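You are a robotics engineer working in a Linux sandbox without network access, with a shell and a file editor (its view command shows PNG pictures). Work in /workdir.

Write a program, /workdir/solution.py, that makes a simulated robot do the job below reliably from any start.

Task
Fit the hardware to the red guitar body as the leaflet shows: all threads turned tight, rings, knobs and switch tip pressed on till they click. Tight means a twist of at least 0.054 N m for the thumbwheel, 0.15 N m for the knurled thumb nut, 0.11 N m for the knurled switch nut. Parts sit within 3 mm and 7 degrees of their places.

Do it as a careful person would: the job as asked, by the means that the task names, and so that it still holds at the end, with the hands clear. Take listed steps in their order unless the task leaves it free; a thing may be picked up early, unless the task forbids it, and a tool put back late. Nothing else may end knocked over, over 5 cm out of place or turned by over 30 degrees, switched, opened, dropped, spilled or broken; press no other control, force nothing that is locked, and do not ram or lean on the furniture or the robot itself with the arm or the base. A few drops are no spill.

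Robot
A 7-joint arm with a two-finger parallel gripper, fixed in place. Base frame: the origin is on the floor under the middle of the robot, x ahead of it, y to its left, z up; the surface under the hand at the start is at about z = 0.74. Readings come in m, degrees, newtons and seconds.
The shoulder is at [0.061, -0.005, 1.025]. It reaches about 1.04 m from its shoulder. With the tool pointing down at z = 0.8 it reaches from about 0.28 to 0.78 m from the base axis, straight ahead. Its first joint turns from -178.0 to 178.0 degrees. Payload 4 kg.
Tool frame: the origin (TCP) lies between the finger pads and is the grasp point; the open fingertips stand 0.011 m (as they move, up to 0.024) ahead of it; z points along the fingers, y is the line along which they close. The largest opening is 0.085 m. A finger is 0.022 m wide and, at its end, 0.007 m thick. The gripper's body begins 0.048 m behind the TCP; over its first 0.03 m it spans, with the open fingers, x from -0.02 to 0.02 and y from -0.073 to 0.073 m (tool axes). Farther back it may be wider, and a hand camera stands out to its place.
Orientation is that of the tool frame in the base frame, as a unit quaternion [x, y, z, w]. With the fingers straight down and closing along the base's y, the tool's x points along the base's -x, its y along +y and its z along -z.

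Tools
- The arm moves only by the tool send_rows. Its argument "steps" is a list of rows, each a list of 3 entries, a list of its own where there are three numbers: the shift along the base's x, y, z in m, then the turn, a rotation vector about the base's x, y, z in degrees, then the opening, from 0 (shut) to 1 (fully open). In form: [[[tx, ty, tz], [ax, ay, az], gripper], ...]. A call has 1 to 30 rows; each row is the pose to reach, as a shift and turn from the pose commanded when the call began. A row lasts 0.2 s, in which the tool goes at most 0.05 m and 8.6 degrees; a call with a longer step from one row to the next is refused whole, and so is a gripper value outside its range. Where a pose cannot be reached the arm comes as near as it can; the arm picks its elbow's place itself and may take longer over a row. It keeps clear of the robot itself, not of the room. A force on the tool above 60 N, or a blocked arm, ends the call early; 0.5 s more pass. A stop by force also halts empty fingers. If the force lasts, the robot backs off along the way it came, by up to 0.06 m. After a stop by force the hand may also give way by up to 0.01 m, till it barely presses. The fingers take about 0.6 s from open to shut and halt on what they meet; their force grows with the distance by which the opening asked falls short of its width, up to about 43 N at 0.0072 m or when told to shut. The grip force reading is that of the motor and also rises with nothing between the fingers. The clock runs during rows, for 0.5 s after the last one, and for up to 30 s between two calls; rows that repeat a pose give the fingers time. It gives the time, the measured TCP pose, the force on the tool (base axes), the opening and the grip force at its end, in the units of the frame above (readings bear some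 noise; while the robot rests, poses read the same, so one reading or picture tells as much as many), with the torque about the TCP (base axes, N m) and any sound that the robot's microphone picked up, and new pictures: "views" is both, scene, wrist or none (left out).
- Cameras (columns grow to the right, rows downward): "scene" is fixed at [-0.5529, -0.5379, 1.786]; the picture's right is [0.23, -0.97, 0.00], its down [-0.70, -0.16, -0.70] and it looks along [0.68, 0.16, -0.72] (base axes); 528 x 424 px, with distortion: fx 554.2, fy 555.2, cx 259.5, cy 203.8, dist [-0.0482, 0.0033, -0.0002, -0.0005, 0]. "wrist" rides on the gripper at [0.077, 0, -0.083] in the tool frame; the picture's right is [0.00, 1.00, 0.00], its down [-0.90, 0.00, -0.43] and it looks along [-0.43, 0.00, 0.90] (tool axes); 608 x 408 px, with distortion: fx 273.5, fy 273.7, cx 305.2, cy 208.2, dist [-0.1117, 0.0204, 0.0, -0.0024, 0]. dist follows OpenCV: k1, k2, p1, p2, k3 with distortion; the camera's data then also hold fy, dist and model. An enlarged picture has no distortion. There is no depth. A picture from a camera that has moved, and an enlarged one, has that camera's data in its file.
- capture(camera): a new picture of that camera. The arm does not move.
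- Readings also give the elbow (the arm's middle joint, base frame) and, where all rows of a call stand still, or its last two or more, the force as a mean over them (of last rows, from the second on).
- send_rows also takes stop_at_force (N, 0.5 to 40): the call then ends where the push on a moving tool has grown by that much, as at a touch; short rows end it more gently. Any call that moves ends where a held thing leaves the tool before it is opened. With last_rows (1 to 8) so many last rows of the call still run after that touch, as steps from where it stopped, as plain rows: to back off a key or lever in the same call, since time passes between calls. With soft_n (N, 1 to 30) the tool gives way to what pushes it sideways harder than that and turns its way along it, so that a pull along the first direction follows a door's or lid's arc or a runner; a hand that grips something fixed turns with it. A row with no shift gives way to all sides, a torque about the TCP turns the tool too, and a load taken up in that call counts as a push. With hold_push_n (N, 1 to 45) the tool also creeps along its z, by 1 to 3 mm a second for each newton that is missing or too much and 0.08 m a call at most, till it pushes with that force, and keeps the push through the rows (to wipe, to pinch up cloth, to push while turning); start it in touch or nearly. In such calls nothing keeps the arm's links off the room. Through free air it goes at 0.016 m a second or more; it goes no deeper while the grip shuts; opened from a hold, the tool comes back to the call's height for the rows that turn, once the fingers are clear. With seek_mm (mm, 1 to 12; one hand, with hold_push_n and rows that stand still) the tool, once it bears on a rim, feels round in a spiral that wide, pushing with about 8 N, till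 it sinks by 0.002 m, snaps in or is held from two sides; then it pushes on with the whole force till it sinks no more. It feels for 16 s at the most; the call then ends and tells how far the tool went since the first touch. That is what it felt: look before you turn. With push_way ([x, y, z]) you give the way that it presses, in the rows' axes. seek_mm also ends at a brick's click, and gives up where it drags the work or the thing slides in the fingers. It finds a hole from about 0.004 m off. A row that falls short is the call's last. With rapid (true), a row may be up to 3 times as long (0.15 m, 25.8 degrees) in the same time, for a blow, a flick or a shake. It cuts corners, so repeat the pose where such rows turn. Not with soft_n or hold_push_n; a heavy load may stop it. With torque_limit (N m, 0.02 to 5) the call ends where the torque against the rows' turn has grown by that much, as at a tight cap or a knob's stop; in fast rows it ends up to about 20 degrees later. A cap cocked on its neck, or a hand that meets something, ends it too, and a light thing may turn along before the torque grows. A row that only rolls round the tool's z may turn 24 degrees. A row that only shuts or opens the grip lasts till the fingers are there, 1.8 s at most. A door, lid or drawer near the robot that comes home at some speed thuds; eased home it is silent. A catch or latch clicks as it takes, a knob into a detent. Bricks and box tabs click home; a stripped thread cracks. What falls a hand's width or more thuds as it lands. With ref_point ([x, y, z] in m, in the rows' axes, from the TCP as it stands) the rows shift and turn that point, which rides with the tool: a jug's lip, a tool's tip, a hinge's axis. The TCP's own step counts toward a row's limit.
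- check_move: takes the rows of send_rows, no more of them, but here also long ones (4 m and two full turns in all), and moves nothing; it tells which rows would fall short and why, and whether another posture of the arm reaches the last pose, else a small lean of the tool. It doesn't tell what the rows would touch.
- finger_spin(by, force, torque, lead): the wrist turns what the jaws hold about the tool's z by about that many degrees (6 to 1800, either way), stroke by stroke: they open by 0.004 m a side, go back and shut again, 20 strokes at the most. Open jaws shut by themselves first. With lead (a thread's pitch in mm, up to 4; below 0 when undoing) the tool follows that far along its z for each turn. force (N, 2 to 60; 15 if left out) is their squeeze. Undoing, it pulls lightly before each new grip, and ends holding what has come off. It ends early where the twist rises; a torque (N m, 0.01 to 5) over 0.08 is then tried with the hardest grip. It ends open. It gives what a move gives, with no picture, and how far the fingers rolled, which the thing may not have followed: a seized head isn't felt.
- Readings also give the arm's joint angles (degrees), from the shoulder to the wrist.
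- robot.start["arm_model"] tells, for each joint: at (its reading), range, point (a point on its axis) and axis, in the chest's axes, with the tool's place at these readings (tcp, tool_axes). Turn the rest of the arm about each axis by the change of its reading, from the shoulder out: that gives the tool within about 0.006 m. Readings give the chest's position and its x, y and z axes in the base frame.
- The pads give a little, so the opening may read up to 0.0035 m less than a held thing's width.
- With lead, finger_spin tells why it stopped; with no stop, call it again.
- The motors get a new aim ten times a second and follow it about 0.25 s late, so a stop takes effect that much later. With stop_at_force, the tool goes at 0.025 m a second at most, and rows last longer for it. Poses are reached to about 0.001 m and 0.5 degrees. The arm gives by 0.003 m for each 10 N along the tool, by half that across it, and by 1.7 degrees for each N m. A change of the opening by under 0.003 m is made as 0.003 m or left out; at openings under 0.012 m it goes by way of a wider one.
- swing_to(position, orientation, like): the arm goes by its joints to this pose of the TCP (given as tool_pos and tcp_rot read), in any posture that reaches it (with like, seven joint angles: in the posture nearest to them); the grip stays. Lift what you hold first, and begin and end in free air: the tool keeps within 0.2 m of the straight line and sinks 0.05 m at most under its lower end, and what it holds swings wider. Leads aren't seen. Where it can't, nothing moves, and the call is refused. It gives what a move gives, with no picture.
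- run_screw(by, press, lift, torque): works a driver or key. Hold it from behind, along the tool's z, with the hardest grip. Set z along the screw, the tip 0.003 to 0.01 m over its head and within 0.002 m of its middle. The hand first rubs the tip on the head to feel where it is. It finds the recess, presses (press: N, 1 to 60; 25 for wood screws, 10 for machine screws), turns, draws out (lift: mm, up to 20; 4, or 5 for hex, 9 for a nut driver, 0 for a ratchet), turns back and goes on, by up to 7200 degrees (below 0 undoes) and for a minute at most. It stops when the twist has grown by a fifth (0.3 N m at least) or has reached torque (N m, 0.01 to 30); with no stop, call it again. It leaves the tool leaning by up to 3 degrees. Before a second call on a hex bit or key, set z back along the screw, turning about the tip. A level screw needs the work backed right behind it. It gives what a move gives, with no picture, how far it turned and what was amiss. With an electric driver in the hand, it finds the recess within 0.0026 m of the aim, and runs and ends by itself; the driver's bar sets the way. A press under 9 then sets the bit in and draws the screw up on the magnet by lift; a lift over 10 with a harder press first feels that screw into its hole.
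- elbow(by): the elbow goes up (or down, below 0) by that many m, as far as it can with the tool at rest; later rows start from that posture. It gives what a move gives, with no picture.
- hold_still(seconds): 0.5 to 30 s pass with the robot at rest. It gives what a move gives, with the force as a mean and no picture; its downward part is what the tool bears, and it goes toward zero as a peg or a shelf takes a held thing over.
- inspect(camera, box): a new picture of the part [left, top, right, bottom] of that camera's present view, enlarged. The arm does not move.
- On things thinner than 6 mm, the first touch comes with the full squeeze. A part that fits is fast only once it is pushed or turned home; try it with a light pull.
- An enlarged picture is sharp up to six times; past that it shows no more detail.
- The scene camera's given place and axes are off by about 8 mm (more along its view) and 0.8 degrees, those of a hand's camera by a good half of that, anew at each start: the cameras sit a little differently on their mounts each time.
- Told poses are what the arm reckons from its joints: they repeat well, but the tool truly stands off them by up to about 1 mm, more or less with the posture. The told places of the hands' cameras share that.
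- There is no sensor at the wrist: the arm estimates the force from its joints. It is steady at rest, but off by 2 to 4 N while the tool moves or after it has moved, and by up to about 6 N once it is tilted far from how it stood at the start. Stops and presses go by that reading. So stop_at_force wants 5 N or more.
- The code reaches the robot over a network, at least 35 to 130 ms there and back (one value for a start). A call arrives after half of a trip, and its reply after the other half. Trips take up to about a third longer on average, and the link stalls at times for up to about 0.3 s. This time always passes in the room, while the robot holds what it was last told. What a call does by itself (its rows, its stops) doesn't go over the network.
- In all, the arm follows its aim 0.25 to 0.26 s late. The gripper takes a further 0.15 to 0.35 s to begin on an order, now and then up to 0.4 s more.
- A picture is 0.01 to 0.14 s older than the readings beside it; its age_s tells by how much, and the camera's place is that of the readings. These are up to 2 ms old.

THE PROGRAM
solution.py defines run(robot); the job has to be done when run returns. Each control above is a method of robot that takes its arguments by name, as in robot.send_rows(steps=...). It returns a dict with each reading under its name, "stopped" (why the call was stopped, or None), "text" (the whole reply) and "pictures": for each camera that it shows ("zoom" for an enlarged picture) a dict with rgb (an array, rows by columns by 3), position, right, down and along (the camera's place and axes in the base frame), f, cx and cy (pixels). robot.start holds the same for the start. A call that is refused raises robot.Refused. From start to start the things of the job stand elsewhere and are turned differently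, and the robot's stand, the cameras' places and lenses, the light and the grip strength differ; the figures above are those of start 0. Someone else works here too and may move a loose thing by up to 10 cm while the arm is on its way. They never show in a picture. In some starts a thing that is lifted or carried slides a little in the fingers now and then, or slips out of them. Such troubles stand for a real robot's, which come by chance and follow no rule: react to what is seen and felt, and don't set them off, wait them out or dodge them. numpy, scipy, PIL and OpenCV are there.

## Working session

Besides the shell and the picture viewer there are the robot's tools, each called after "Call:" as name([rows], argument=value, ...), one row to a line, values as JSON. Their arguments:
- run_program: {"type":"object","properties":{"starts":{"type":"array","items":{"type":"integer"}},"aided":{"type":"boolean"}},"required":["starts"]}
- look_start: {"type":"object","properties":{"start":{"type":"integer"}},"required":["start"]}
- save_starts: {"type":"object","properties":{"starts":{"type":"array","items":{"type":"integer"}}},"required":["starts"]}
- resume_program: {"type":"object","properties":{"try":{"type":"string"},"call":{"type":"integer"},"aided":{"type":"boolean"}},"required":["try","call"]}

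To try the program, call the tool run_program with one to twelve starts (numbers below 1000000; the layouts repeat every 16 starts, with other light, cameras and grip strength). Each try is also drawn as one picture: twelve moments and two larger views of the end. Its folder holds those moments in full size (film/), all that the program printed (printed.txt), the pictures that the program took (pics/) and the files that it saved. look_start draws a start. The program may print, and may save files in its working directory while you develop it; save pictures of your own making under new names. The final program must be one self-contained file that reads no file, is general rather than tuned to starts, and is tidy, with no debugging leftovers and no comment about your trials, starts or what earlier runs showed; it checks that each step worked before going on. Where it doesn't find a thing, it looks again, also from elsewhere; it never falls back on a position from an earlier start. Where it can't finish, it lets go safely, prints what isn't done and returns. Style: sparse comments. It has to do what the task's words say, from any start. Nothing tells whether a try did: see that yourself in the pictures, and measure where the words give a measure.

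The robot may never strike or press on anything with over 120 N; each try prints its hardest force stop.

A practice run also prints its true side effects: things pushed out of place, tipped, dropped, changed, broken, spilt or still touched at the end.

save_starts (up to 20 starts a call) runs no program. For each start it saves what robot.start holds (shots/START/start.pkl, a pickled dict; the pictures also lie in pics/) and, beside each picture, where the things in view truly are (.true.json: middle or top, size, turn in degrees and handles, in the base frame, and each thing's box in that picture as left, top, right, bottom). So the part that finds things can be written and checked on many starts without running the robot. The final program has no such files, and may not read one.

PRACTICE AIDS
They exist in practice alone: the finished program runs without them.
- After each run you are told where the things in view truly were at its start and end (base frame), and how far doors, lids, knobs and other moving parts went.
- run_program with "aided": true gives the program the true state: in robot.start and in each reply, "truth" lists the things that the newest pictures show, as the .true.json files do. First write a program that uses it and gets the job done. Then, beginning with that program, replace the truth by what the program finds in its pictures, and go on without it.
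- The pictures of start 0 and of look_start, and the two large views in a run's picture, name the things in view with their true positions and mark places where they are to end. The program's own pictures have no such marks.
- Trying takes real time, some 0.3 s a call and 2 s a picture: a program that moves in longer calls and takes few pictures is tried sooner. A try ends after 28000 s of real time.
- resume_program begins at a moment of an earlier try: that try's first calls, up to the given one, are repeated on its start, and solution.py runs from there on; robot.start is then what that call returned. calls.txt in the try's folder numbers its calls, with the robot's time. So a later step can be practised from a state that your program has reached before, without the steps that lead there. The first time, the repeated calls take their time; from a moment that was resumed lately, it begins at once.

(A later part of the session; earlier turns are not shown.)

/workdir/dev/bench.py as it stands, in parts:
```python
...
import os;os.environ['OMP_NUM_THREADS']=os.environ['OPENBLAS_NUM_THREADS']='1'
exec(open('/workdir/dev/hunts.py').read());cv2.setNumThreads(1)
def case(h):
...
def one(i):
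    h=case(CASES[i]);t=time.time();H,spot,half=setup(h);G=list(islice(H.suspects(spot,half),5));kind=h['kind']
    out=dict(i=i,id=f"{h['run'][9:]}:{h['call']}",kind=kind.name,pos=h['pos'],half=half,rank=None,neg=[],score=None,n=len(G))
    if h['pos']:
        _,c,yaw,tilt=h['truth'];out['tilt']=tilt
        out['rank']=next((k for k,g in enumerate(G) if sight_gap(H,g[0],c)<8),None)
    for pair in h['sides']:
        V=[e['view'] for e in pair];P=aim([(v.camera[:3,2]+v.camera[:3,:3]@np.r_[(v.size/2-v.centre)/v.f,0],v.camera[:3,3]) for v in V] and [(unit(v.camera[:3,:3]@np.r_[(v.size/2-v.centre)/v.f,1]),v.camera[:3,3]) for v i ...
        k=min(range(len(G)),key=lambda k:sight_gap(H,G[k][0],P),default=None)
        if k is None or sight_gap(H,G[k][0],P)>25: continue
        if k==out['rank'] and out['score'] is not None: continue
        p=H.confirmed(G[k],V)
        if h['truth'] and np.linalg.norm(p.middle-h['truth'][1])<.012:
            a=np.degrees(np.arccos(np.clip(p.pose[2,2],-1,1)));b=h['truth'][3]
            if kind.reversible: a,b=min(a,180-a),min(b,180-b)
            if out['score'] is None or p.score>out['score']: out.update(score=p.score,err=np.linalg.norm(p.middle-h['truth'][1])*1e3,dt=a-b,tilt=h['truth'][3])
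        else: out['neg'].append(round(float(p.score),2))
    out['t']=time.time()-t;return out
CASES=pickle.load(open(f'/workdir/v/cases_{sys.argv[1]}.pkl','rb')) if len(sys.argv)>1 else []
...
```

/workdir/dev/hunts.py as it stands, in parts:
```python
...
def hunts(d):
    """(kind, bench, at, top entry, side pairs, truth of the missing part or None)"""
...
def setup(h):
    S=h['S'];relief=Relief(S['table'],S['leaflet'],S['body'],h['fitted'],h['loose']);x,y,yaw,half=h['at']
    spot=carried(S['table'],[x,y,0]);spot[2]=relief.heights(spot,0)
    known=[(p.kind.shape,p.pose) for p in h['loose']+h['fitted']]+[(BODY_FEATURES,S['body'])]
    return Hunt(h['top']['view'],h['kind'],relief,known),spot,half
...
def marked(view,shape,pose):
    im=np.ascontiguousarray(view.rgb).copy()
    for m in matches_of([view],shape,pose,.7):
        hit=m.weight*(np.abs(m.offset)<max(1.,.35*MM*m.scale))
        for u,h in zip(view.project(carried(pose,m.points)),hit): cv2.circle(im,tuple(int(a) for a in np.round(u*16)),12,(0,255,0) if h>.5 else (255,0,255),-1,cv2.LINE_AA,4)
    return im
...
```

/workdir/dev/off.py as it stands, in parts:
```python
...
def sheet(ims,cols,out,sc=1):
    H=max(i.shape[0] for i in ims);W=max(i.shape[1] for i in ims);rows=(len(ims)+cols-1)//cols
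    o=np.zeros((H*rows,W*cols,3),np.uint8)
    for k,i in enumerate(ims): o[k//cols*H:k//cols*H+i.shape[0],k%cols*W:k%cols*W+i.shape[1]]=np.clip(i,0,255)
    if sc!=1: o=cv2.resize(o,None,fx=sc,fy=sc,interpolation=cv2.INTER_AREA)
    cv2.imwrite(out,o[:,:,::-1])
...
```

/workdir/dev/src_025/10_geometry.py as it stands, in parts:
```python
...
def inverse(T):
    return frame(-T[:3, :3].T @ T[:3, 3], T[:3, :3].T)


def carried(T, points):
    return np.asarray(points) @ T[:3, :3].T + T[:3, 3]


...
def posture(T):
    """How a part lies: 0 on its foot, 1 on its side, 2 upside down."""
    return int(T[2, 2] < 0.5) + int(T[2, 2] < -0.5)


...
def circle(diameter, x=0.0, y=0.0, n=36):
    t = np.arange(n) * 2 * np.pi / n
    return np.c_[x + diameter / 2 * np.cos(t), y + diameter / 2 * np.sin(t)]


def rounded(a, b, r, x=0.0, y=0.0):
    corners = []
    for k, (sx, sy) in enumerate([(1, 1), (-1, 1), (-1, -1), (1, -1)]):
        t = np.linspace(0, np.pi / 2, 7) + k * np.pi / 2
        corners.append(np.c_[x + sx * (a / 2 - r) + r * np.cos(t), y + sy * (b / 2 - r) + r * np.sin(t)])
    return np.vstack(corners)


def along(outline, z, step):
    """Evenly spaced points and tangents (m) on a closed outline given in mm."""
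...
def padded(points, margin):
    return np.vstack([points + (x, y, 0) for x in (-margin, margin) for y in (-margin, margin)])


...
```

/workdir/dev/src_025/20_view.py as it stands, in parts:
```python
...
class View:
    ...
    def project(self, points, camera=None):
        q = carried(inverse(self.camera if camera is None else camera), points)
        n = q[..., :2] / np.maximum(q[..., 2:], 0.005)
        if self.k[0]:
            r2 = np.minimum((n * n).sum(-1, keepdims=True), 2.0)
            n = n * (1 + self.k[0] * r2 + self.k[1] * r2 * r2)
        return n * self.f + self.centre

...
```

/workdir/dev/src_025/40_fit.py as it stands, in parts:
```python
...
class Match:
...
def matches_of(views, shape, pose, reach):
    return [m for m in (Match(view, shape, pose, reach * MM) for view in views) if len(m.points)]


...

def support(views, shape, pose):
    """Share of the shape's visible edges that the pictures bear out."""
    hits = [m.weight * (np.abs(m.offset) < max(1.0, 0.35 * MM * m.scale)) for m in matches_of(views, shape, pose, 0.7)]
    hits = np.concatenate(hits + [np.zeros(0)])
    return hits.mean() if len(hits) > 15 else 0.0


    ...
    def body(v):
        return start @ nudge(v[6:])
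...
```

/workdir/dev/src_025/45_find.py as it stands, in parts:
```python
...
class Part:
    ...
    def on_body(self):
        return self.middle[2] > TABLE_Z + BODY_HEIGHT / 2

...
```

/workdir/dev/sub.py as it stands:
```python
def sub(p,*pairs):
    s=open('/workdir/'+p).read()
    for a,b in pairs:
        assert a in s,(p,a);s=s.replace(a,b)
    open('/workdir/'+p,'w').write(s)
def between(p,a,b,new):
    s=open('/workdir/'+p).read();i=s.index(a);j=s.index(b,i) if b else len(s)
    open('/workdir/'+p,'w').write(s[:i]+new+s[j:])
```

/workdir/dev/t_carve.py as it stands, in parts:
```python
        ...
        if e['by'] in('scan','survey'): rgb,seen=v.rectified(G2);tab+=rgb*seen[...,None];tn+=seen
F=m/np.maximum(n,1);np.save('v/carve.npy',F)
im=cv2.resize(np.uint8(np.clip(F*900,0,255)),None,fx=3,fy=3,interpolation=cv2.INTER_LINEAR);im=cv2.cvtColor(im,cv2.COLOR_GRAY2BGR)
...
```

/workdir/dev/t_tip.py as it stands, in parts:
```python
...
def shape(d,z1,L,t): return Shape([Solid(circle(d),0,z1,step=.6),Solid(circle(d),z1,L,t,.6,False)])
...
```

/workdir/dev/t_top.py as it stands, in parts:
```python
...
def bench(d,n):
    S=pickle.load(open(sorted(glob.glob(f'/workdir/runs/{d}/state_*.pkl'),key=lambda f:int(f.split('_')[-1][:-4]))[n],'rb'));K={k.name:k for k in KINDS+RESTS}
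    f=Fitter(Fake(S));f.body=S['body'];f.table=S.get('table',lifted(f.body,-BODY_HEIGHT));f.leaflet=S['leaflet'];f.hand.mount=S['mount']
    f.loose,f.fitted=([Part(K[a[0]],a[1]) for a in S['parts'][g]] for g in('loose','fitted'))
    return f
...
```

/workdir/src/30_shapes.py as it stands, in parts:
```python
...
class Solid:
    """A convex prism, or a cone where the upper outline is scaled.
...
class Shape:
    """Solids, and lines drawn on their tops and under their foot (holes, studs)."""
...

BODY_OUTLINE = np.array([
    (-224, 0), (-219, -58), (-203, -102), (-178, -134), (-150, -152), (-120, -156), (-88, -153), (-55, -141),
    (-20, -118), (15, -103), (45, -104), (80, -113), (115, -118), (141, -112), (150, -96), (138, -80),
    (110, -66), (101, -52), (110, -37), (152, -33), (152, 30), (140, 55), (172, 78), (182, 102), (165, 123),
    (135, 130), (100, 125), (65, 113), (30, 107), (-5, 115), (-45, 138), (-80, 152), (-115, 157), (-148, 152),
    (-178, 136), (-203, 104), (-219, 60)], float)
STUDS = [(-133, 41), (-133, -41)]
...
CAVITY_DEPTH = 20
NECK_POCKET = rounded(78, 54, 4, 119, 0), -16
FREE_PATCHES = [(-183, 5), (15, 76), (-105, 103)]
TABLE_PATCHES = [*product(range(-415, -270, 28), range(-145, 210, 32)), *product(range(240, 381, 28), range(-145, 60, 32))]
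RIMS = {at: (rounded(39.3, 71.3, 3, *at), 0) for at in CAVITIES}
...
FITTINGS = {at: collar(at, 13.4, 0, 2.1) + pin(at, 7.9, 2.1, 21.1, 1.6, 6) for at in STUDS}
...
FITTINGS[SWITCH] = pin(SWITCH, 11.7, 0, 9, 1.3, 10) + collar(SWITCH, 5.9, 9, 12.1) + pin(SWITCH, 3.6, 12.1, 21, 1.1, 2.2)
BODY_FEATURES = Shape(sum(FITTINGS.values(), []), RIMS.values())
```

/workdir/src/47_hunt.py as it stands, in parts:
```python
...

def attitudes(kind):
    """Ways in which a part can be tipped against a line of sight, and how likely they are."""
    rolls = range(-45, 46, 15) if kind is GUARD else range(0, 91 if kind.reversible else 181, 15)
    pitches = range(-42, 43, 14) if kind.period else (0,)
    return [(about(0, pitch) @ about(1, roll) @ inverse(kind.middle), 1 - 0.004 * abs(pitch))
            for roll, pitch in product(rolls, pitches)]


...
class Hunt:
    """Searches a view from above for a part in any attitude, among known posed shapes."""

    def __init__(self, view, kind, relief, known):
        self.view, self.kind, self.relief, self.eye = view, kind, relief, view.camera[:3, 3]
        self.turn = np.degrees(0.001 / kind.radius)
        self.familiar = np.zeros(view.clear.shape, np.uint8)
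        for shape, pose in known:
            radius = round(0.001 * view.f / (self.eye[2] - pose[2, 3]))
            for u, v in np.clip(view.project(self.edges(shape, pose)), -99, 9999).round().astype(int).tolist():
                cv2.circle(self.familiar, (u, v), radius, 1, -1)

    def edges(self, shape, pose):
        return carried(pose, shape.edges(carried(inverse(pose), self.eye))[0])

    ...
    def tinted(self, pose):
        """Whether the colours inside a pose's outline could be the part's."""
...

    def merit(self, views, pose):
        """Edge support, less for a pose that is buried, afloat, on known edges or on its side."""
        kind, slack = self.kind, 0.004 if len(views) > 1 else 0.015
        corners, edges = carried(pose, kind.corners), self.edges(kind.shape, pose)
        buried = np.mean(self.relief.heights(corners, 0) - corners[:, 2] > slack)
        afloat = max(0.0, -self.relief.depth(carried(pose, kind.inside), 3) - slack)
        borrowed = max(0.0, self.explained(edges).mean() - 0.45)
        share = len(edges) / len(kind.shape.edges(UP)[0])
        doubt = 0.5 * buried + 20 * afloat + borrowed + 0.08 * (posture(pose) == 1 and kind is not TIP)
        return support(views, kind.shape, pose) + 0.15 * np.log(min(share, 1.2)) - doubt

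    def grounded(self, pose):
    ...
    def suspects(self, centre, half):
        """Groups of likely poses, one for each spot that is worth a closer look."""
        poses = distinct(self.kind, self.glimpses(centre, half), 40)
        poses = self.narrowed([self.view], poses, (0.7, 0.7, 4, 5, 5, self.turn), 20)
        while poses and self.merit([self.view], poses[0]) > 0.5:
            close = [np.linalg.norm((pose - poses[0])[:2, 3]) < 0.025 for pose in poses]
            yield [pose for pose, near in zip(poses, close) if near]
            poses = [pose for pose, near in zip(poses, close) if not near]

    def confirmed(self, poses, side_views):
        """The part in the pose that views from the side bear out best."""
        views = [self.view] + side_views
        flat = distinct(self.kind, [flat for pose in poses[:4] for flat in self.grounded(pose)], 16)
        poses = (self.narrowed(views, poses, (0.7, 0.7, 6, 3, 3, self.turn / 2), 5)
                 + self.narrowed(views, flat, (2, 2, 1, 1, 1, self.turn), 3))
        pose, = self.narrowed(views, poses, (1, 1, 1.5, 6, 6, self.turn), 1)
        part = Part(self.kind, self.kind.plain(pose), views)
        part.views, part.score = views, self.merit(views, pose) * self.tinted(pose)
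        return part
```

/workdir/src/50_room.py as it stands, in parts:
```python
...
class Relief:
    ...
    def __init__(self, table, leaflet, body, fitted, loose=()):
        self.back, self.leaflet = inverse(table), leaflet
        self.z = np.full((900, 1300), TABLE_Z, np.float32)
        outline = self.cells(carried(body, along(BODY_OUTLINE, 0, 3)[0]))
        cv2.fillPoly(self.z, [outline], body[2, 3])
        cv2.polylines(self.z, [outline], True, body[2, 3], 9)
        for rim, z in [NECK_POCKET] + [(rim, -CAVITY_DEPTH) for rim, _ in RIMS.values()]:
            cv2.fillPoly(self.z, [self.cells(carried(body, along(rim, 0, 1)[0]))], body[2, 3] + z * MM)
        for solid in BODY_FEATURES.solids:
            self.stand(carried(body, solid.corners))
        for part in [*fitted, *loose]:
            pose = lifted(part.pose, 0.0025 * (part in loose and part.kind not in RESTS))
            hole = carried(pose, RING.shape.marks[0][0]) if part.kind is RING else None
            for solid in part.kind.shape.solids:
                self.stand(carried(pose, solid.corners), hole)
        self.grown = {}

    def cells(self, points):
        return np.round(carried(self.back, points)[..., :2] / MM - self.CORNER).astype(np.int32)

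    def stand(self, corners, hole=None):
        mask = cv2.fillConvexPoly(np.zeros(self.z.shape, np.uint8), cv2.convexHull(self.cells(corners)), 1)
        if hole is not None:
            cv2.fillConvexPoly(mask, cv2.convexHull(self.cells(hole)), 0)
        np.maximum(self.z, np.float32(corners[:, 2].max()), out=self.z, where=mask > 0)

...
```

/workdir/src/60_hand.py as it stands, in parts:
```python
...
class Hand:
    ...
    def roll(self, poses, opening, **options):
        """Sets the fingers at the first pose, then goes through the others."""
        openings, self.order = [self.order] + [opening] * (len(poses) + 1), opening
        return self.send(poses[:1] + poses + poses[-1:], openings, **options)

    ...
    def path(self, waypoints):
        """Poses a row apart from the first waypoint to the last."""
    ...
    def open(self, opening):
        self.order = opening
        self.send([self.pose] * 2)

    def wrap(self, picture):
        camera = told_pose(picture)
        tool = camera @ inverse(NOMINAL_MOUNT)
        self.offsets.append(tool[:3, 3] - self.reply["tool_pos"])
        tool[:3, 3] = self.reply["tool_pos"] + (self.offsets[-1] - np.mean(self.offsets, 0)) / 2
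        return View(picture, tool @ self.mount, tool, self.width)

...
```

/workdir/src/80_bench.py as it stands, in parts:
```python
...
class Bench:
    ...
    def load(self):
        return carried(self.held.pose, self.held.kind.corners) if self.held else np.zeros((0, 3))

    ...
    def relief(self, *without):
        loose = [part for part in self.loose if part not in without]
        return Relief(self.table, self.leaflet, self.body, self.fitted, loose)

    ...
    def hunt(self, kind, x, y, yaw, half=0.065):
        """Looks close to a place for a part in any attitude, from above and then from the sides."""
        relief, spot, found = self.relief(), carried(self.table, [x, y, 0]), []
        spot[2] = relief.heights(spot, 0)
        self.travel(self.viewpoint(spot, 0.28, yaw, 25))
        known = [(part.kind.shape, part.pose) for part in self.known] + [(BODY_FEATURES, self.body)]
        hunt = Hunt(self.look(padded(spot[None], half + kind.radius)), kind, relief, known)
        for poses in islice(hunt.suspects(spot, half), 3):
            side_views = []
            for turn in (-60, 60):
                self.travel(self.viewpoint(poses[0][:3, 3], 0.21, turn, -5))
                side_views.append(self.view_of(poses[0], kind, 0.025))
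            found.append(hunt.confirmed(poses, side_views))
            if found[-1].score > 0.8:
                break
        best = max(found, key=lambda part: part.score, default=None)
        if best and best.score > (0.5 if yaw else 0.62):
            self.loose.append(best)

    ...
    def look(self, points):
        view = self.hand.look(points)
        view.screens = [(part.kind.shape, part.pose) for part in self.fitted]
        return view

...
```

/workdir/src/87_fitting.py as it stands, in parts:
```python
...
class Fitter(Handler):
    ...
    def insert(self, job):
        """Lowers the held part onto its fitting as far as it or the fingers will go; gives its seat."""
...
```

View /workdir/v/a.png

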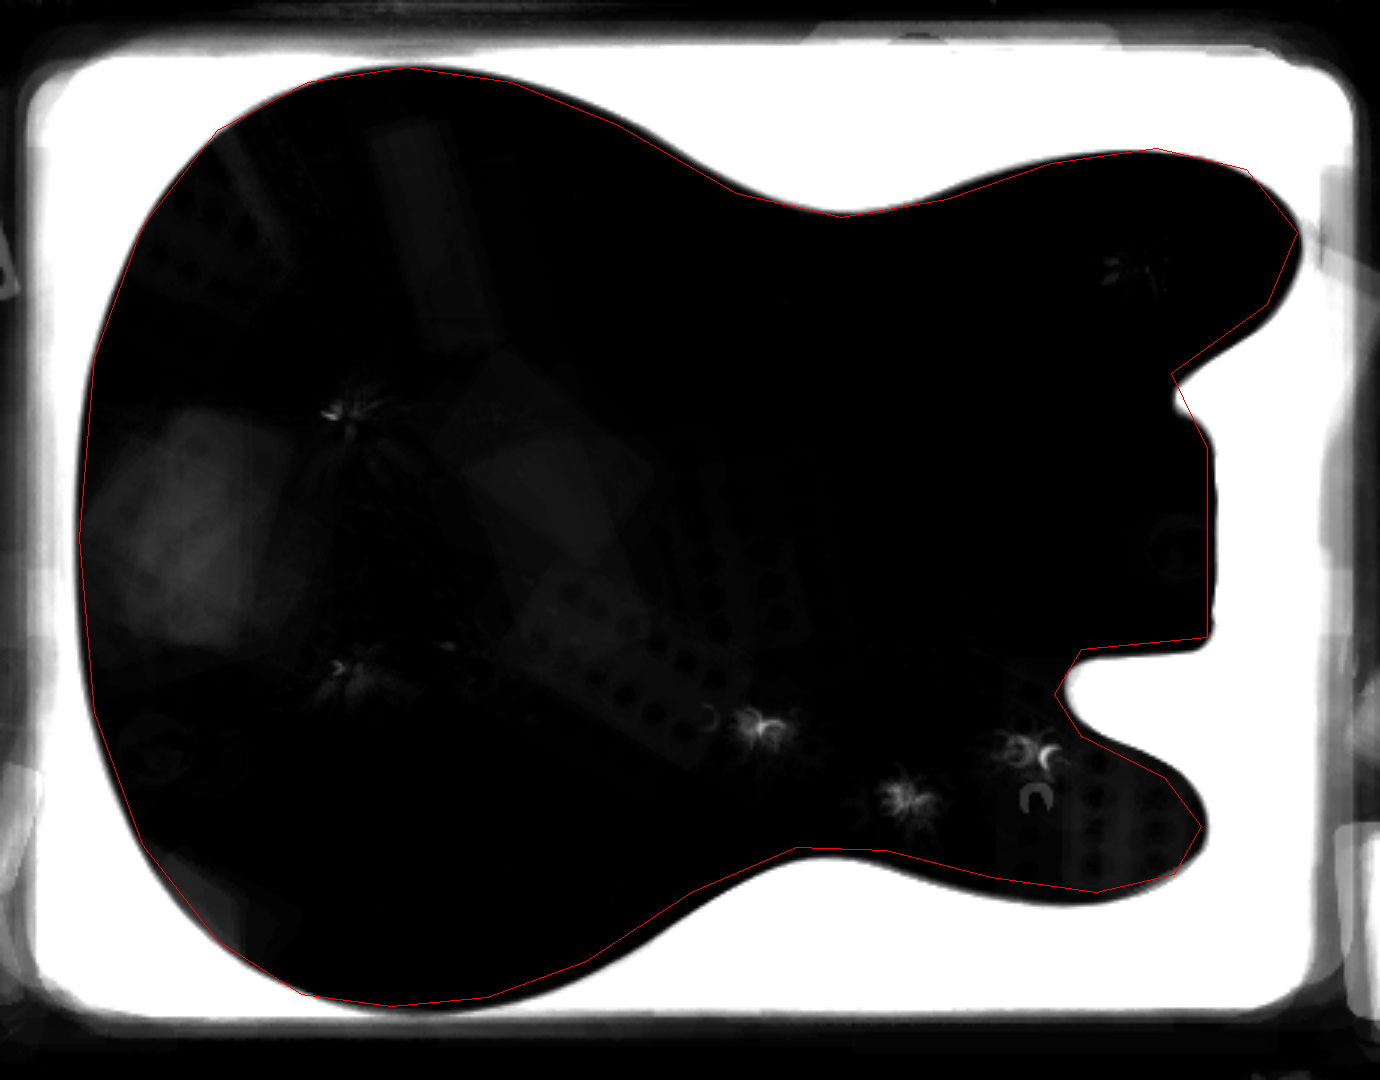

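```bash
cd /workdir; cat > dev/t_x.py <<'E'
import numpy as np,cv2,textwrap,sys
sys.path.insert(0,'dev');from sub import *
F=np.load('v/carve.npy');B=cv2.resize(F.astype(np.float32),None,fx=4,fy=4,interpolation=cv2.INTER_CUBIC)
I=np.uint8(B<.1);cv2.rectangle(I,(0,0),(I.shape[1]-1,I.shape[0]-1),0,1)
n,L=cv2.connectedComponents(cv2.morphologyEx(I,cv2.MORPH_OPEN,np.ones((13,13))));I=np.uint8(L==L[720,1000])
c=max(cv2.findContours(I,cv2.RETR_EXTERNAL,cv2.CHAIN_APPROX_NONE)[0],key=len)
P=(cv2.approxPolyDP(c,3.2,True)[:,0]-1.5)/4-(250,180)
if cv2.contourArea(np.float32(P),True)<0: P=P[::-1]
P=np.roll(P,-P[:,0].argmin(),0).round().astype(int);print(len(P))
t='\n'.join(textwrap.wrap(', '.join(f'({x},_{y})' for x,y in P)+'], float)',118,initial_indent='    ',subsequent_indent='    ')).replace('_',' ');print(t)
between('src/30_shapes.py','BODY_OUTLINE = np.array([','STUDS =','BODY_OUTLINE = np.array([\n'+t+'\n')
E
python3 dev/t_x.py; cat dev/sub.py; grep -n -A9 "^BODY_OUTLINE" src/30_shapes.py | tail -3
```

```text
73
    (-225, 9), (-224, -38), (-221, -57), (-216, -75), (-204, -103), (-190, -123), (-178, -135), (-167, -142),
    (-142, -154), (-114, -159), (-98, -158), (-85, -156), (-59, -148), (-40, -138), (-6, -116), (5, -110), (15, -107),
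    (23, -106), (36, -107), (72, -118), (96, -122), (117, -121), (131, -117), (149, -105), (152, -99), (151, -90),
    (148, -84), (142, -77), (131, -71), (116, -65), (110, -61), (105, -54), (105, -46), (107, -43), (113, -40),
    (147, -38), (153, -33), (155, -14), (154, 30), (150, 37), (142, 42), (141, 49), (149, 57), (168, 69), (176, 77),
    (181, 87), (183, 95), (183, 101), (181, 107), (173, 116), (158, 124), (150, 127), (129, 129), (107, 128),
    (92, 125), (44, 109), (33, 108), (21, 109), (10, 112), (-8, 119), (-38, 138), (-54, 145), (-83, 154), (-101, 157),
    (-115, 157), (-131, 156), (-144, 153), (-163, 145), (-182, 131), (-191, 122), (-201, 108), (-213, 82),
    (-222, 49)], float)
def sub(p,*pairs):
    s=open('/workdir/'+p).read()
    for a,b in pairs:
        assert a in s,(p,a);s=s.replace(a,b)
    open('/workdir/'+p,'w').write(s)
def between(p,a,b,new):
    s=open('/workdir/'+p).read();i=s.index(a);j=s.index(b,i) if b else len(s)
    open('/workdir/'+p,'w').write(s[:i]+new+s[j:])
72-    (92, 125), (44, 109), (33, 108), (21, 109), (10, 112), (-8, 119), (-38, 138), (-54, 145), (-83, 154), (-101, 157),
73-    (-115, 157), (-131, 156), (-144, 153), (-163, 145), (-182, 131), (-191, 122), (-201, 108), (-213, 82),
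74-    (-222, 49)], float)
```

```bash
cd /workdir; python3 - <<'E'
import sys;sys.path.insert(0,'dev')
from sub import *
sub('src/30_shapes.py',('''NECK_POCKET = rounded(78, 54, 4, 119, 0), -16
''','''NECK_POCKET = rounded(78, 54, 4, 119, 0), -16
MAT = rounded(429, 331, 12, -21, 0), 4
'''),('''BODY_FEATURES = Shape(sum(FITTINGS.values(), []), RIMS.values())
''','''BODY_FEATURES = Shape(sum(FITTINGS.values(), []), RIMS.values())
BODY_LINES = Shape([Solid(BODY_OUTLINE, -42, -4, step=2)], [(BODY_OUTLINE * 0.98, 0), (NECK_POCKET[0], 0)], 2)
TABLE_LINES = Shape([], [MAT, (rounded(899, 580, 1, -20, 93), 0), (rounded(421, 240, 1, -20, 295), 0)], 2)
'''))
sub('src/50_room.py',('''        outline = self.cells(carried(body, along(BODY_OUTLINE, 0, 3)[0]))
        cv2.fillPoly(self.z, [outline], body[2, 3])
        cv2.polylines(self.z, [outline], True, body[2, 3], 9)
''','''        self.stand(carried(table, along(*MAT, 3)[0]))
        outline = self.cells(carried(body, along(BODY_OUTLINE, 0, 3)[0]))
        cv2.fillPoly(self.z, [outline], body[2, 3])
        cv2.polylines(self.z, [outline], True, body[2, 3], 2)
'''),('self.back, self.leaflet = inverse(table), leaflet','self.table, self.body, self.back, self.leaflet = table, body, inverse(table), leaflet'))
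sub('src/45_find.py',('TABLE_Z + BODY_HEIGHT / 2','TABLE_Z + 0.025'))
sub('src/40_fit.py',('''def support(views, shape, pose):
    """Share of the shape's visible edges that the pictures bear out."""
    hits = [m.weight * (np.abs(m.offset) < max(1.0, 0.35 * MM * m.scale)) for m in matches_of(views, shape, pose, 0.7)]
    hits = np.concatenate(hits + [np.zeros(0)])
    return hits.mean() if len(hits) > 15 else 0.0
''','''def edge_hits(views, shape, pose, slack=1.0):
    """How well the pictures bear out each point on the shape's visible edges."""
    return np.concatenate([np.zeros(0)] + [m.weight * (np.abs(m.offset) < slack * max(1.0, 0.35 * MM * m.scale))
                                           for m in matches_of(views, shape, pose, 0.7 * slack)])


def support(views, shape, pose):
    hits = edge_hits(views, shape, pose)
    return hits.mean() if len(hits) > 15 else 0.0
'''))
sub('src/47_hunt.py',('''        for shape, pose in known:
            radius = round(0.001 * view.f / (self.eye[2] - pose[2, 3]))
''','''        scenery = [(BODY_FEATURES, relief.body, 1), (BODY_LINES, relief.body, 2), (TABLE_LINES, relief.table, 2)]
        for shape, pose, margin in scenery + [(part.kind.shape, part.pose, 1) for part in known]:
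            radius = round(margin * MM * view.f / (self.eye[2] - pose[2, 3]))
'''),('among known posed shapes','among known parts'),
('''        """Edge support, less for a pose that is buried, afloat, on known edges or on its side."""''','''        """The evidence of a pose's edges, less where it is buried, afloat or on known edges."""'''),
('''        share = len(edges) / len(kind.shape.edges(UP)[0])
        doubt = 0.5 * buried + 20 * afloat + borrowed + 0.08 * (posture(pose) == 1 and kind is not TIP)
        return support(views, kind.shape, pose) + 0.15 * np.log(min(share, 1.2)) - doubt
''','''        hits = edge_hits(views, kind.shape, pose, SLACK)
        share = min(len(hits) / len(views) / self.full, CAP) ** weight
        return (CHANCE + (hits.mean() - CHANCE) * share - 0.5 * buried - 20 * afloat - borrowed) if len(hits) > 15 else 0.0
'''),('def merit(self, views, pose):','def merit(self, views, pose, weight=1.0):'),
('''        self.turn = np.degrees(0.001 / kind.radius)
''','''        self.turn, self.full = np.degrees(0.001 / kind.radius), len(kind.shape.edges(UP)[0])
'''),('self.merit(views, pose) * self.tinted(pose)','self.merit(views, pose, 0.3) * self.tinted(pose)'),
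('self.merit([self.view], poses[0]) > 0.5','self.merit([self.view], poses[0], 0.3) > 0.5'),
('''def attitudes(kind):''','''SLACK, CAP, CHANCE = 1.5, 1.3, 0.35


def attitudes(kind):'''))
sub('src/80_bench.py',('''        known = [(part.kind.shape, part.pose) for part in self.known] + [(BODY_FEATURES, self.body)]
        hunt = Hunt(self.look(padded(spot[None], half + kind.radius)), kind, relief, known)
''','''        ring = spot + np.c_[circle(2 * (half + kind.radius)), np.zeros(36)]
        hunt = Hunt(self.look(ring), kind, relief, self.known)
'''))
sub('dev/hunts.py',("known=[(p.kind.shape,p.pose) for p in h['loose']+h['fitted']]+[(BODY_FEATURES,S['body'])]","known=h['loose']+h['fitted']"))
E
timeout 570 python3 dev/bench.py 029 bridge,pickup
```

```text
bridge: good 18 (min 0.77 med 0.91) t=10s neg 8 [0.92, 0.7, 0.69, 0.58, 0.43]
    [82]2:1026 h65 t90 r0; [84]3:61 h65 t90 r1 s0.76 e2 d1; [128]5:678 h65 t129 r0 s0.51 e10 d-45; [132]5:848 h25 t139 r0 s0.55 e3 d-25; [143]7:166 h65 t90 r0; [182]9:366 h25 t84 r0 s0.59 e2 d-7; [183]9:403 h65 t84 r0 s0.65 e3 d30
pickup: good 18 (min 0.68 med 0.74) t=6s neg 3 [0.87, 0.72, 0.49]
    [14]0:1258 h25 t0 r0 s0.75 e1 d179; [140]5:1305 h25 t0 rNone s0.73 e1 d4; [173]8:1144 h25 t0 r0 s0.74 e1 d177
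```

```bash
cd /workdir; python3 - <<'E'
import sys;sys.path.insert(0,'dev')
from sub import *
sub('dev/bench.py',("else: out['neg'].append(round(float(p.score),2))","elif h['truth'] or kind in(BRIDGE,TAILPIECE,PICKUP,PAD,WASHER,GUARD) and p.score<.8: out['neg'].append((round(float(p.score),2),i))"),
("    for pair in h['sides']:","    out['fits']=[]\n    for pair in h['sides']:"),("        p=H.confirmed(G[k],V)\n","        p=H.confirmed(G[k],V);out['fits'].append(p if __name__=='x' else 0)\n"))
E
cat > dev/t_fit.py <<'E'
# usage: t_fit.py PREFIX i j k  -> overlay of the best found pose
A=__import__('sys').argv[2:];__name__='x';exec(open('/workdir/dev/bench.py').read());ims=[]
def crop(v,im,P,kind,n=360):
    uv=v.project(carried(P,kind.corners));m=uv.mean(0);r=np.ptp(uv,axis=0).max()/2+25;k=n/2/r
    return cv2.warpAffine(im,np.float32([[k,0,n/2-m[0]*k],[0,k,n/2-m[1]*k]]),(n,n))
for i in A:
    r=one(int(i.strip('n')));F=r['fits'];h=CASES[int(i.strip('n'))]
    if 'n' in i and h['truth']: F=[p for p in F if np.linalg.norm(p.middle-h['truth'][1])>.012]
    p=max(F,key=lambda p:p.score);print(i,round(p.score,2),rel(h['S']['table'],p.pose@p.kind.middle),h['truth'] and (carried(inverse(h['S']['table']),h['truth'][1])*1e3,h['truth'][3]))
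    ims+=[crop(v,marked(v,p.kind.shape,p.pose),p.pose,p.kind) for v in p.views]
sheet(ims,6,'/workdir/v/a.png',.7)
E
timeout 300 python3 dev/t_fit.py 029 14 173 128 132 182 183
```

```text
14 0.75 [-226.1   98.2   15.4] z[ 0.01  0.02 -1.  ] y[-0.86  0.51  0.  ] (array([-226.04,   98.83,   15.  ]), 0)
173 0.74 [-168.1 -106.5   57.5] z[ 0.01  0.05 -1.  ] y[-0.91  0.42  0.01] (array([-168.71, -106.7 ,   57.  ]), 0)
128 0.51 [-251.5  -71.8    8.1] z[-0.95  0.29  0.11] y[-0.3  -0.95 -0.07] (array([-242.95,  -76.97,    9.  ]), 129)
132 0.55 [-170.1  122.6   53. ] z[-0.81 -0.42 -0.41] y[ 0.46 -0.89  0.  ] (array([-167.28,  124.55,   53.  ]), 139)
182 0.59 [-42.9  10.5  45.6] z[0.95 0.24 0.22] y[-0.3   0.9   0.31] (array([-43.66,  10.85,  44.  ]), 84)
183 0.65 [-44.9   8.5  43.9] z[-0.9  -0.17 -0.41] y[ 0.31 -0.9  -0.3 ] (array([-43.66,  10.85,  44.  ]), 84)
```

View /workdir/v/a.png

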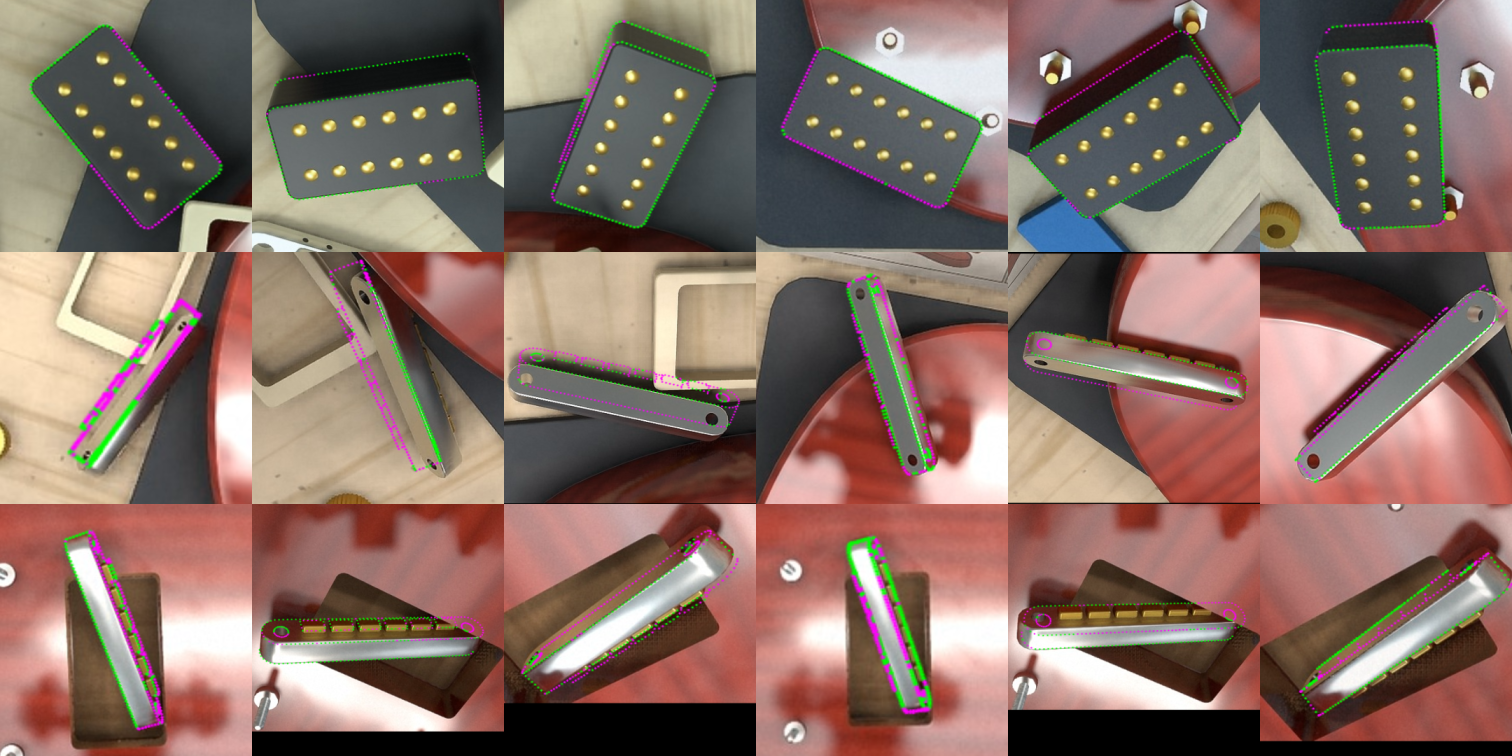

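```bash
cd /workdir; ls; wc -l src/*.py
```

```text
dev
mk.sh
pics
runs
shots
solution.py
src
start0
v
   140 src/10_geometry.py
    97 src/20_view.py
   109 src/30_shapes.py
   110 src/35_kinds.py
   177 src/40_fit.py
   129 src/45_find.py
   145 src/47_hunt.py
    93 src/50_room.py
   203 src/60_hand.py
   132 src/70_grips.py
   248 src/80_bench.py
   189 src/85_handling.py
   313 src/87_fitting.py
    17 src/90_run.py
  2102 total
```

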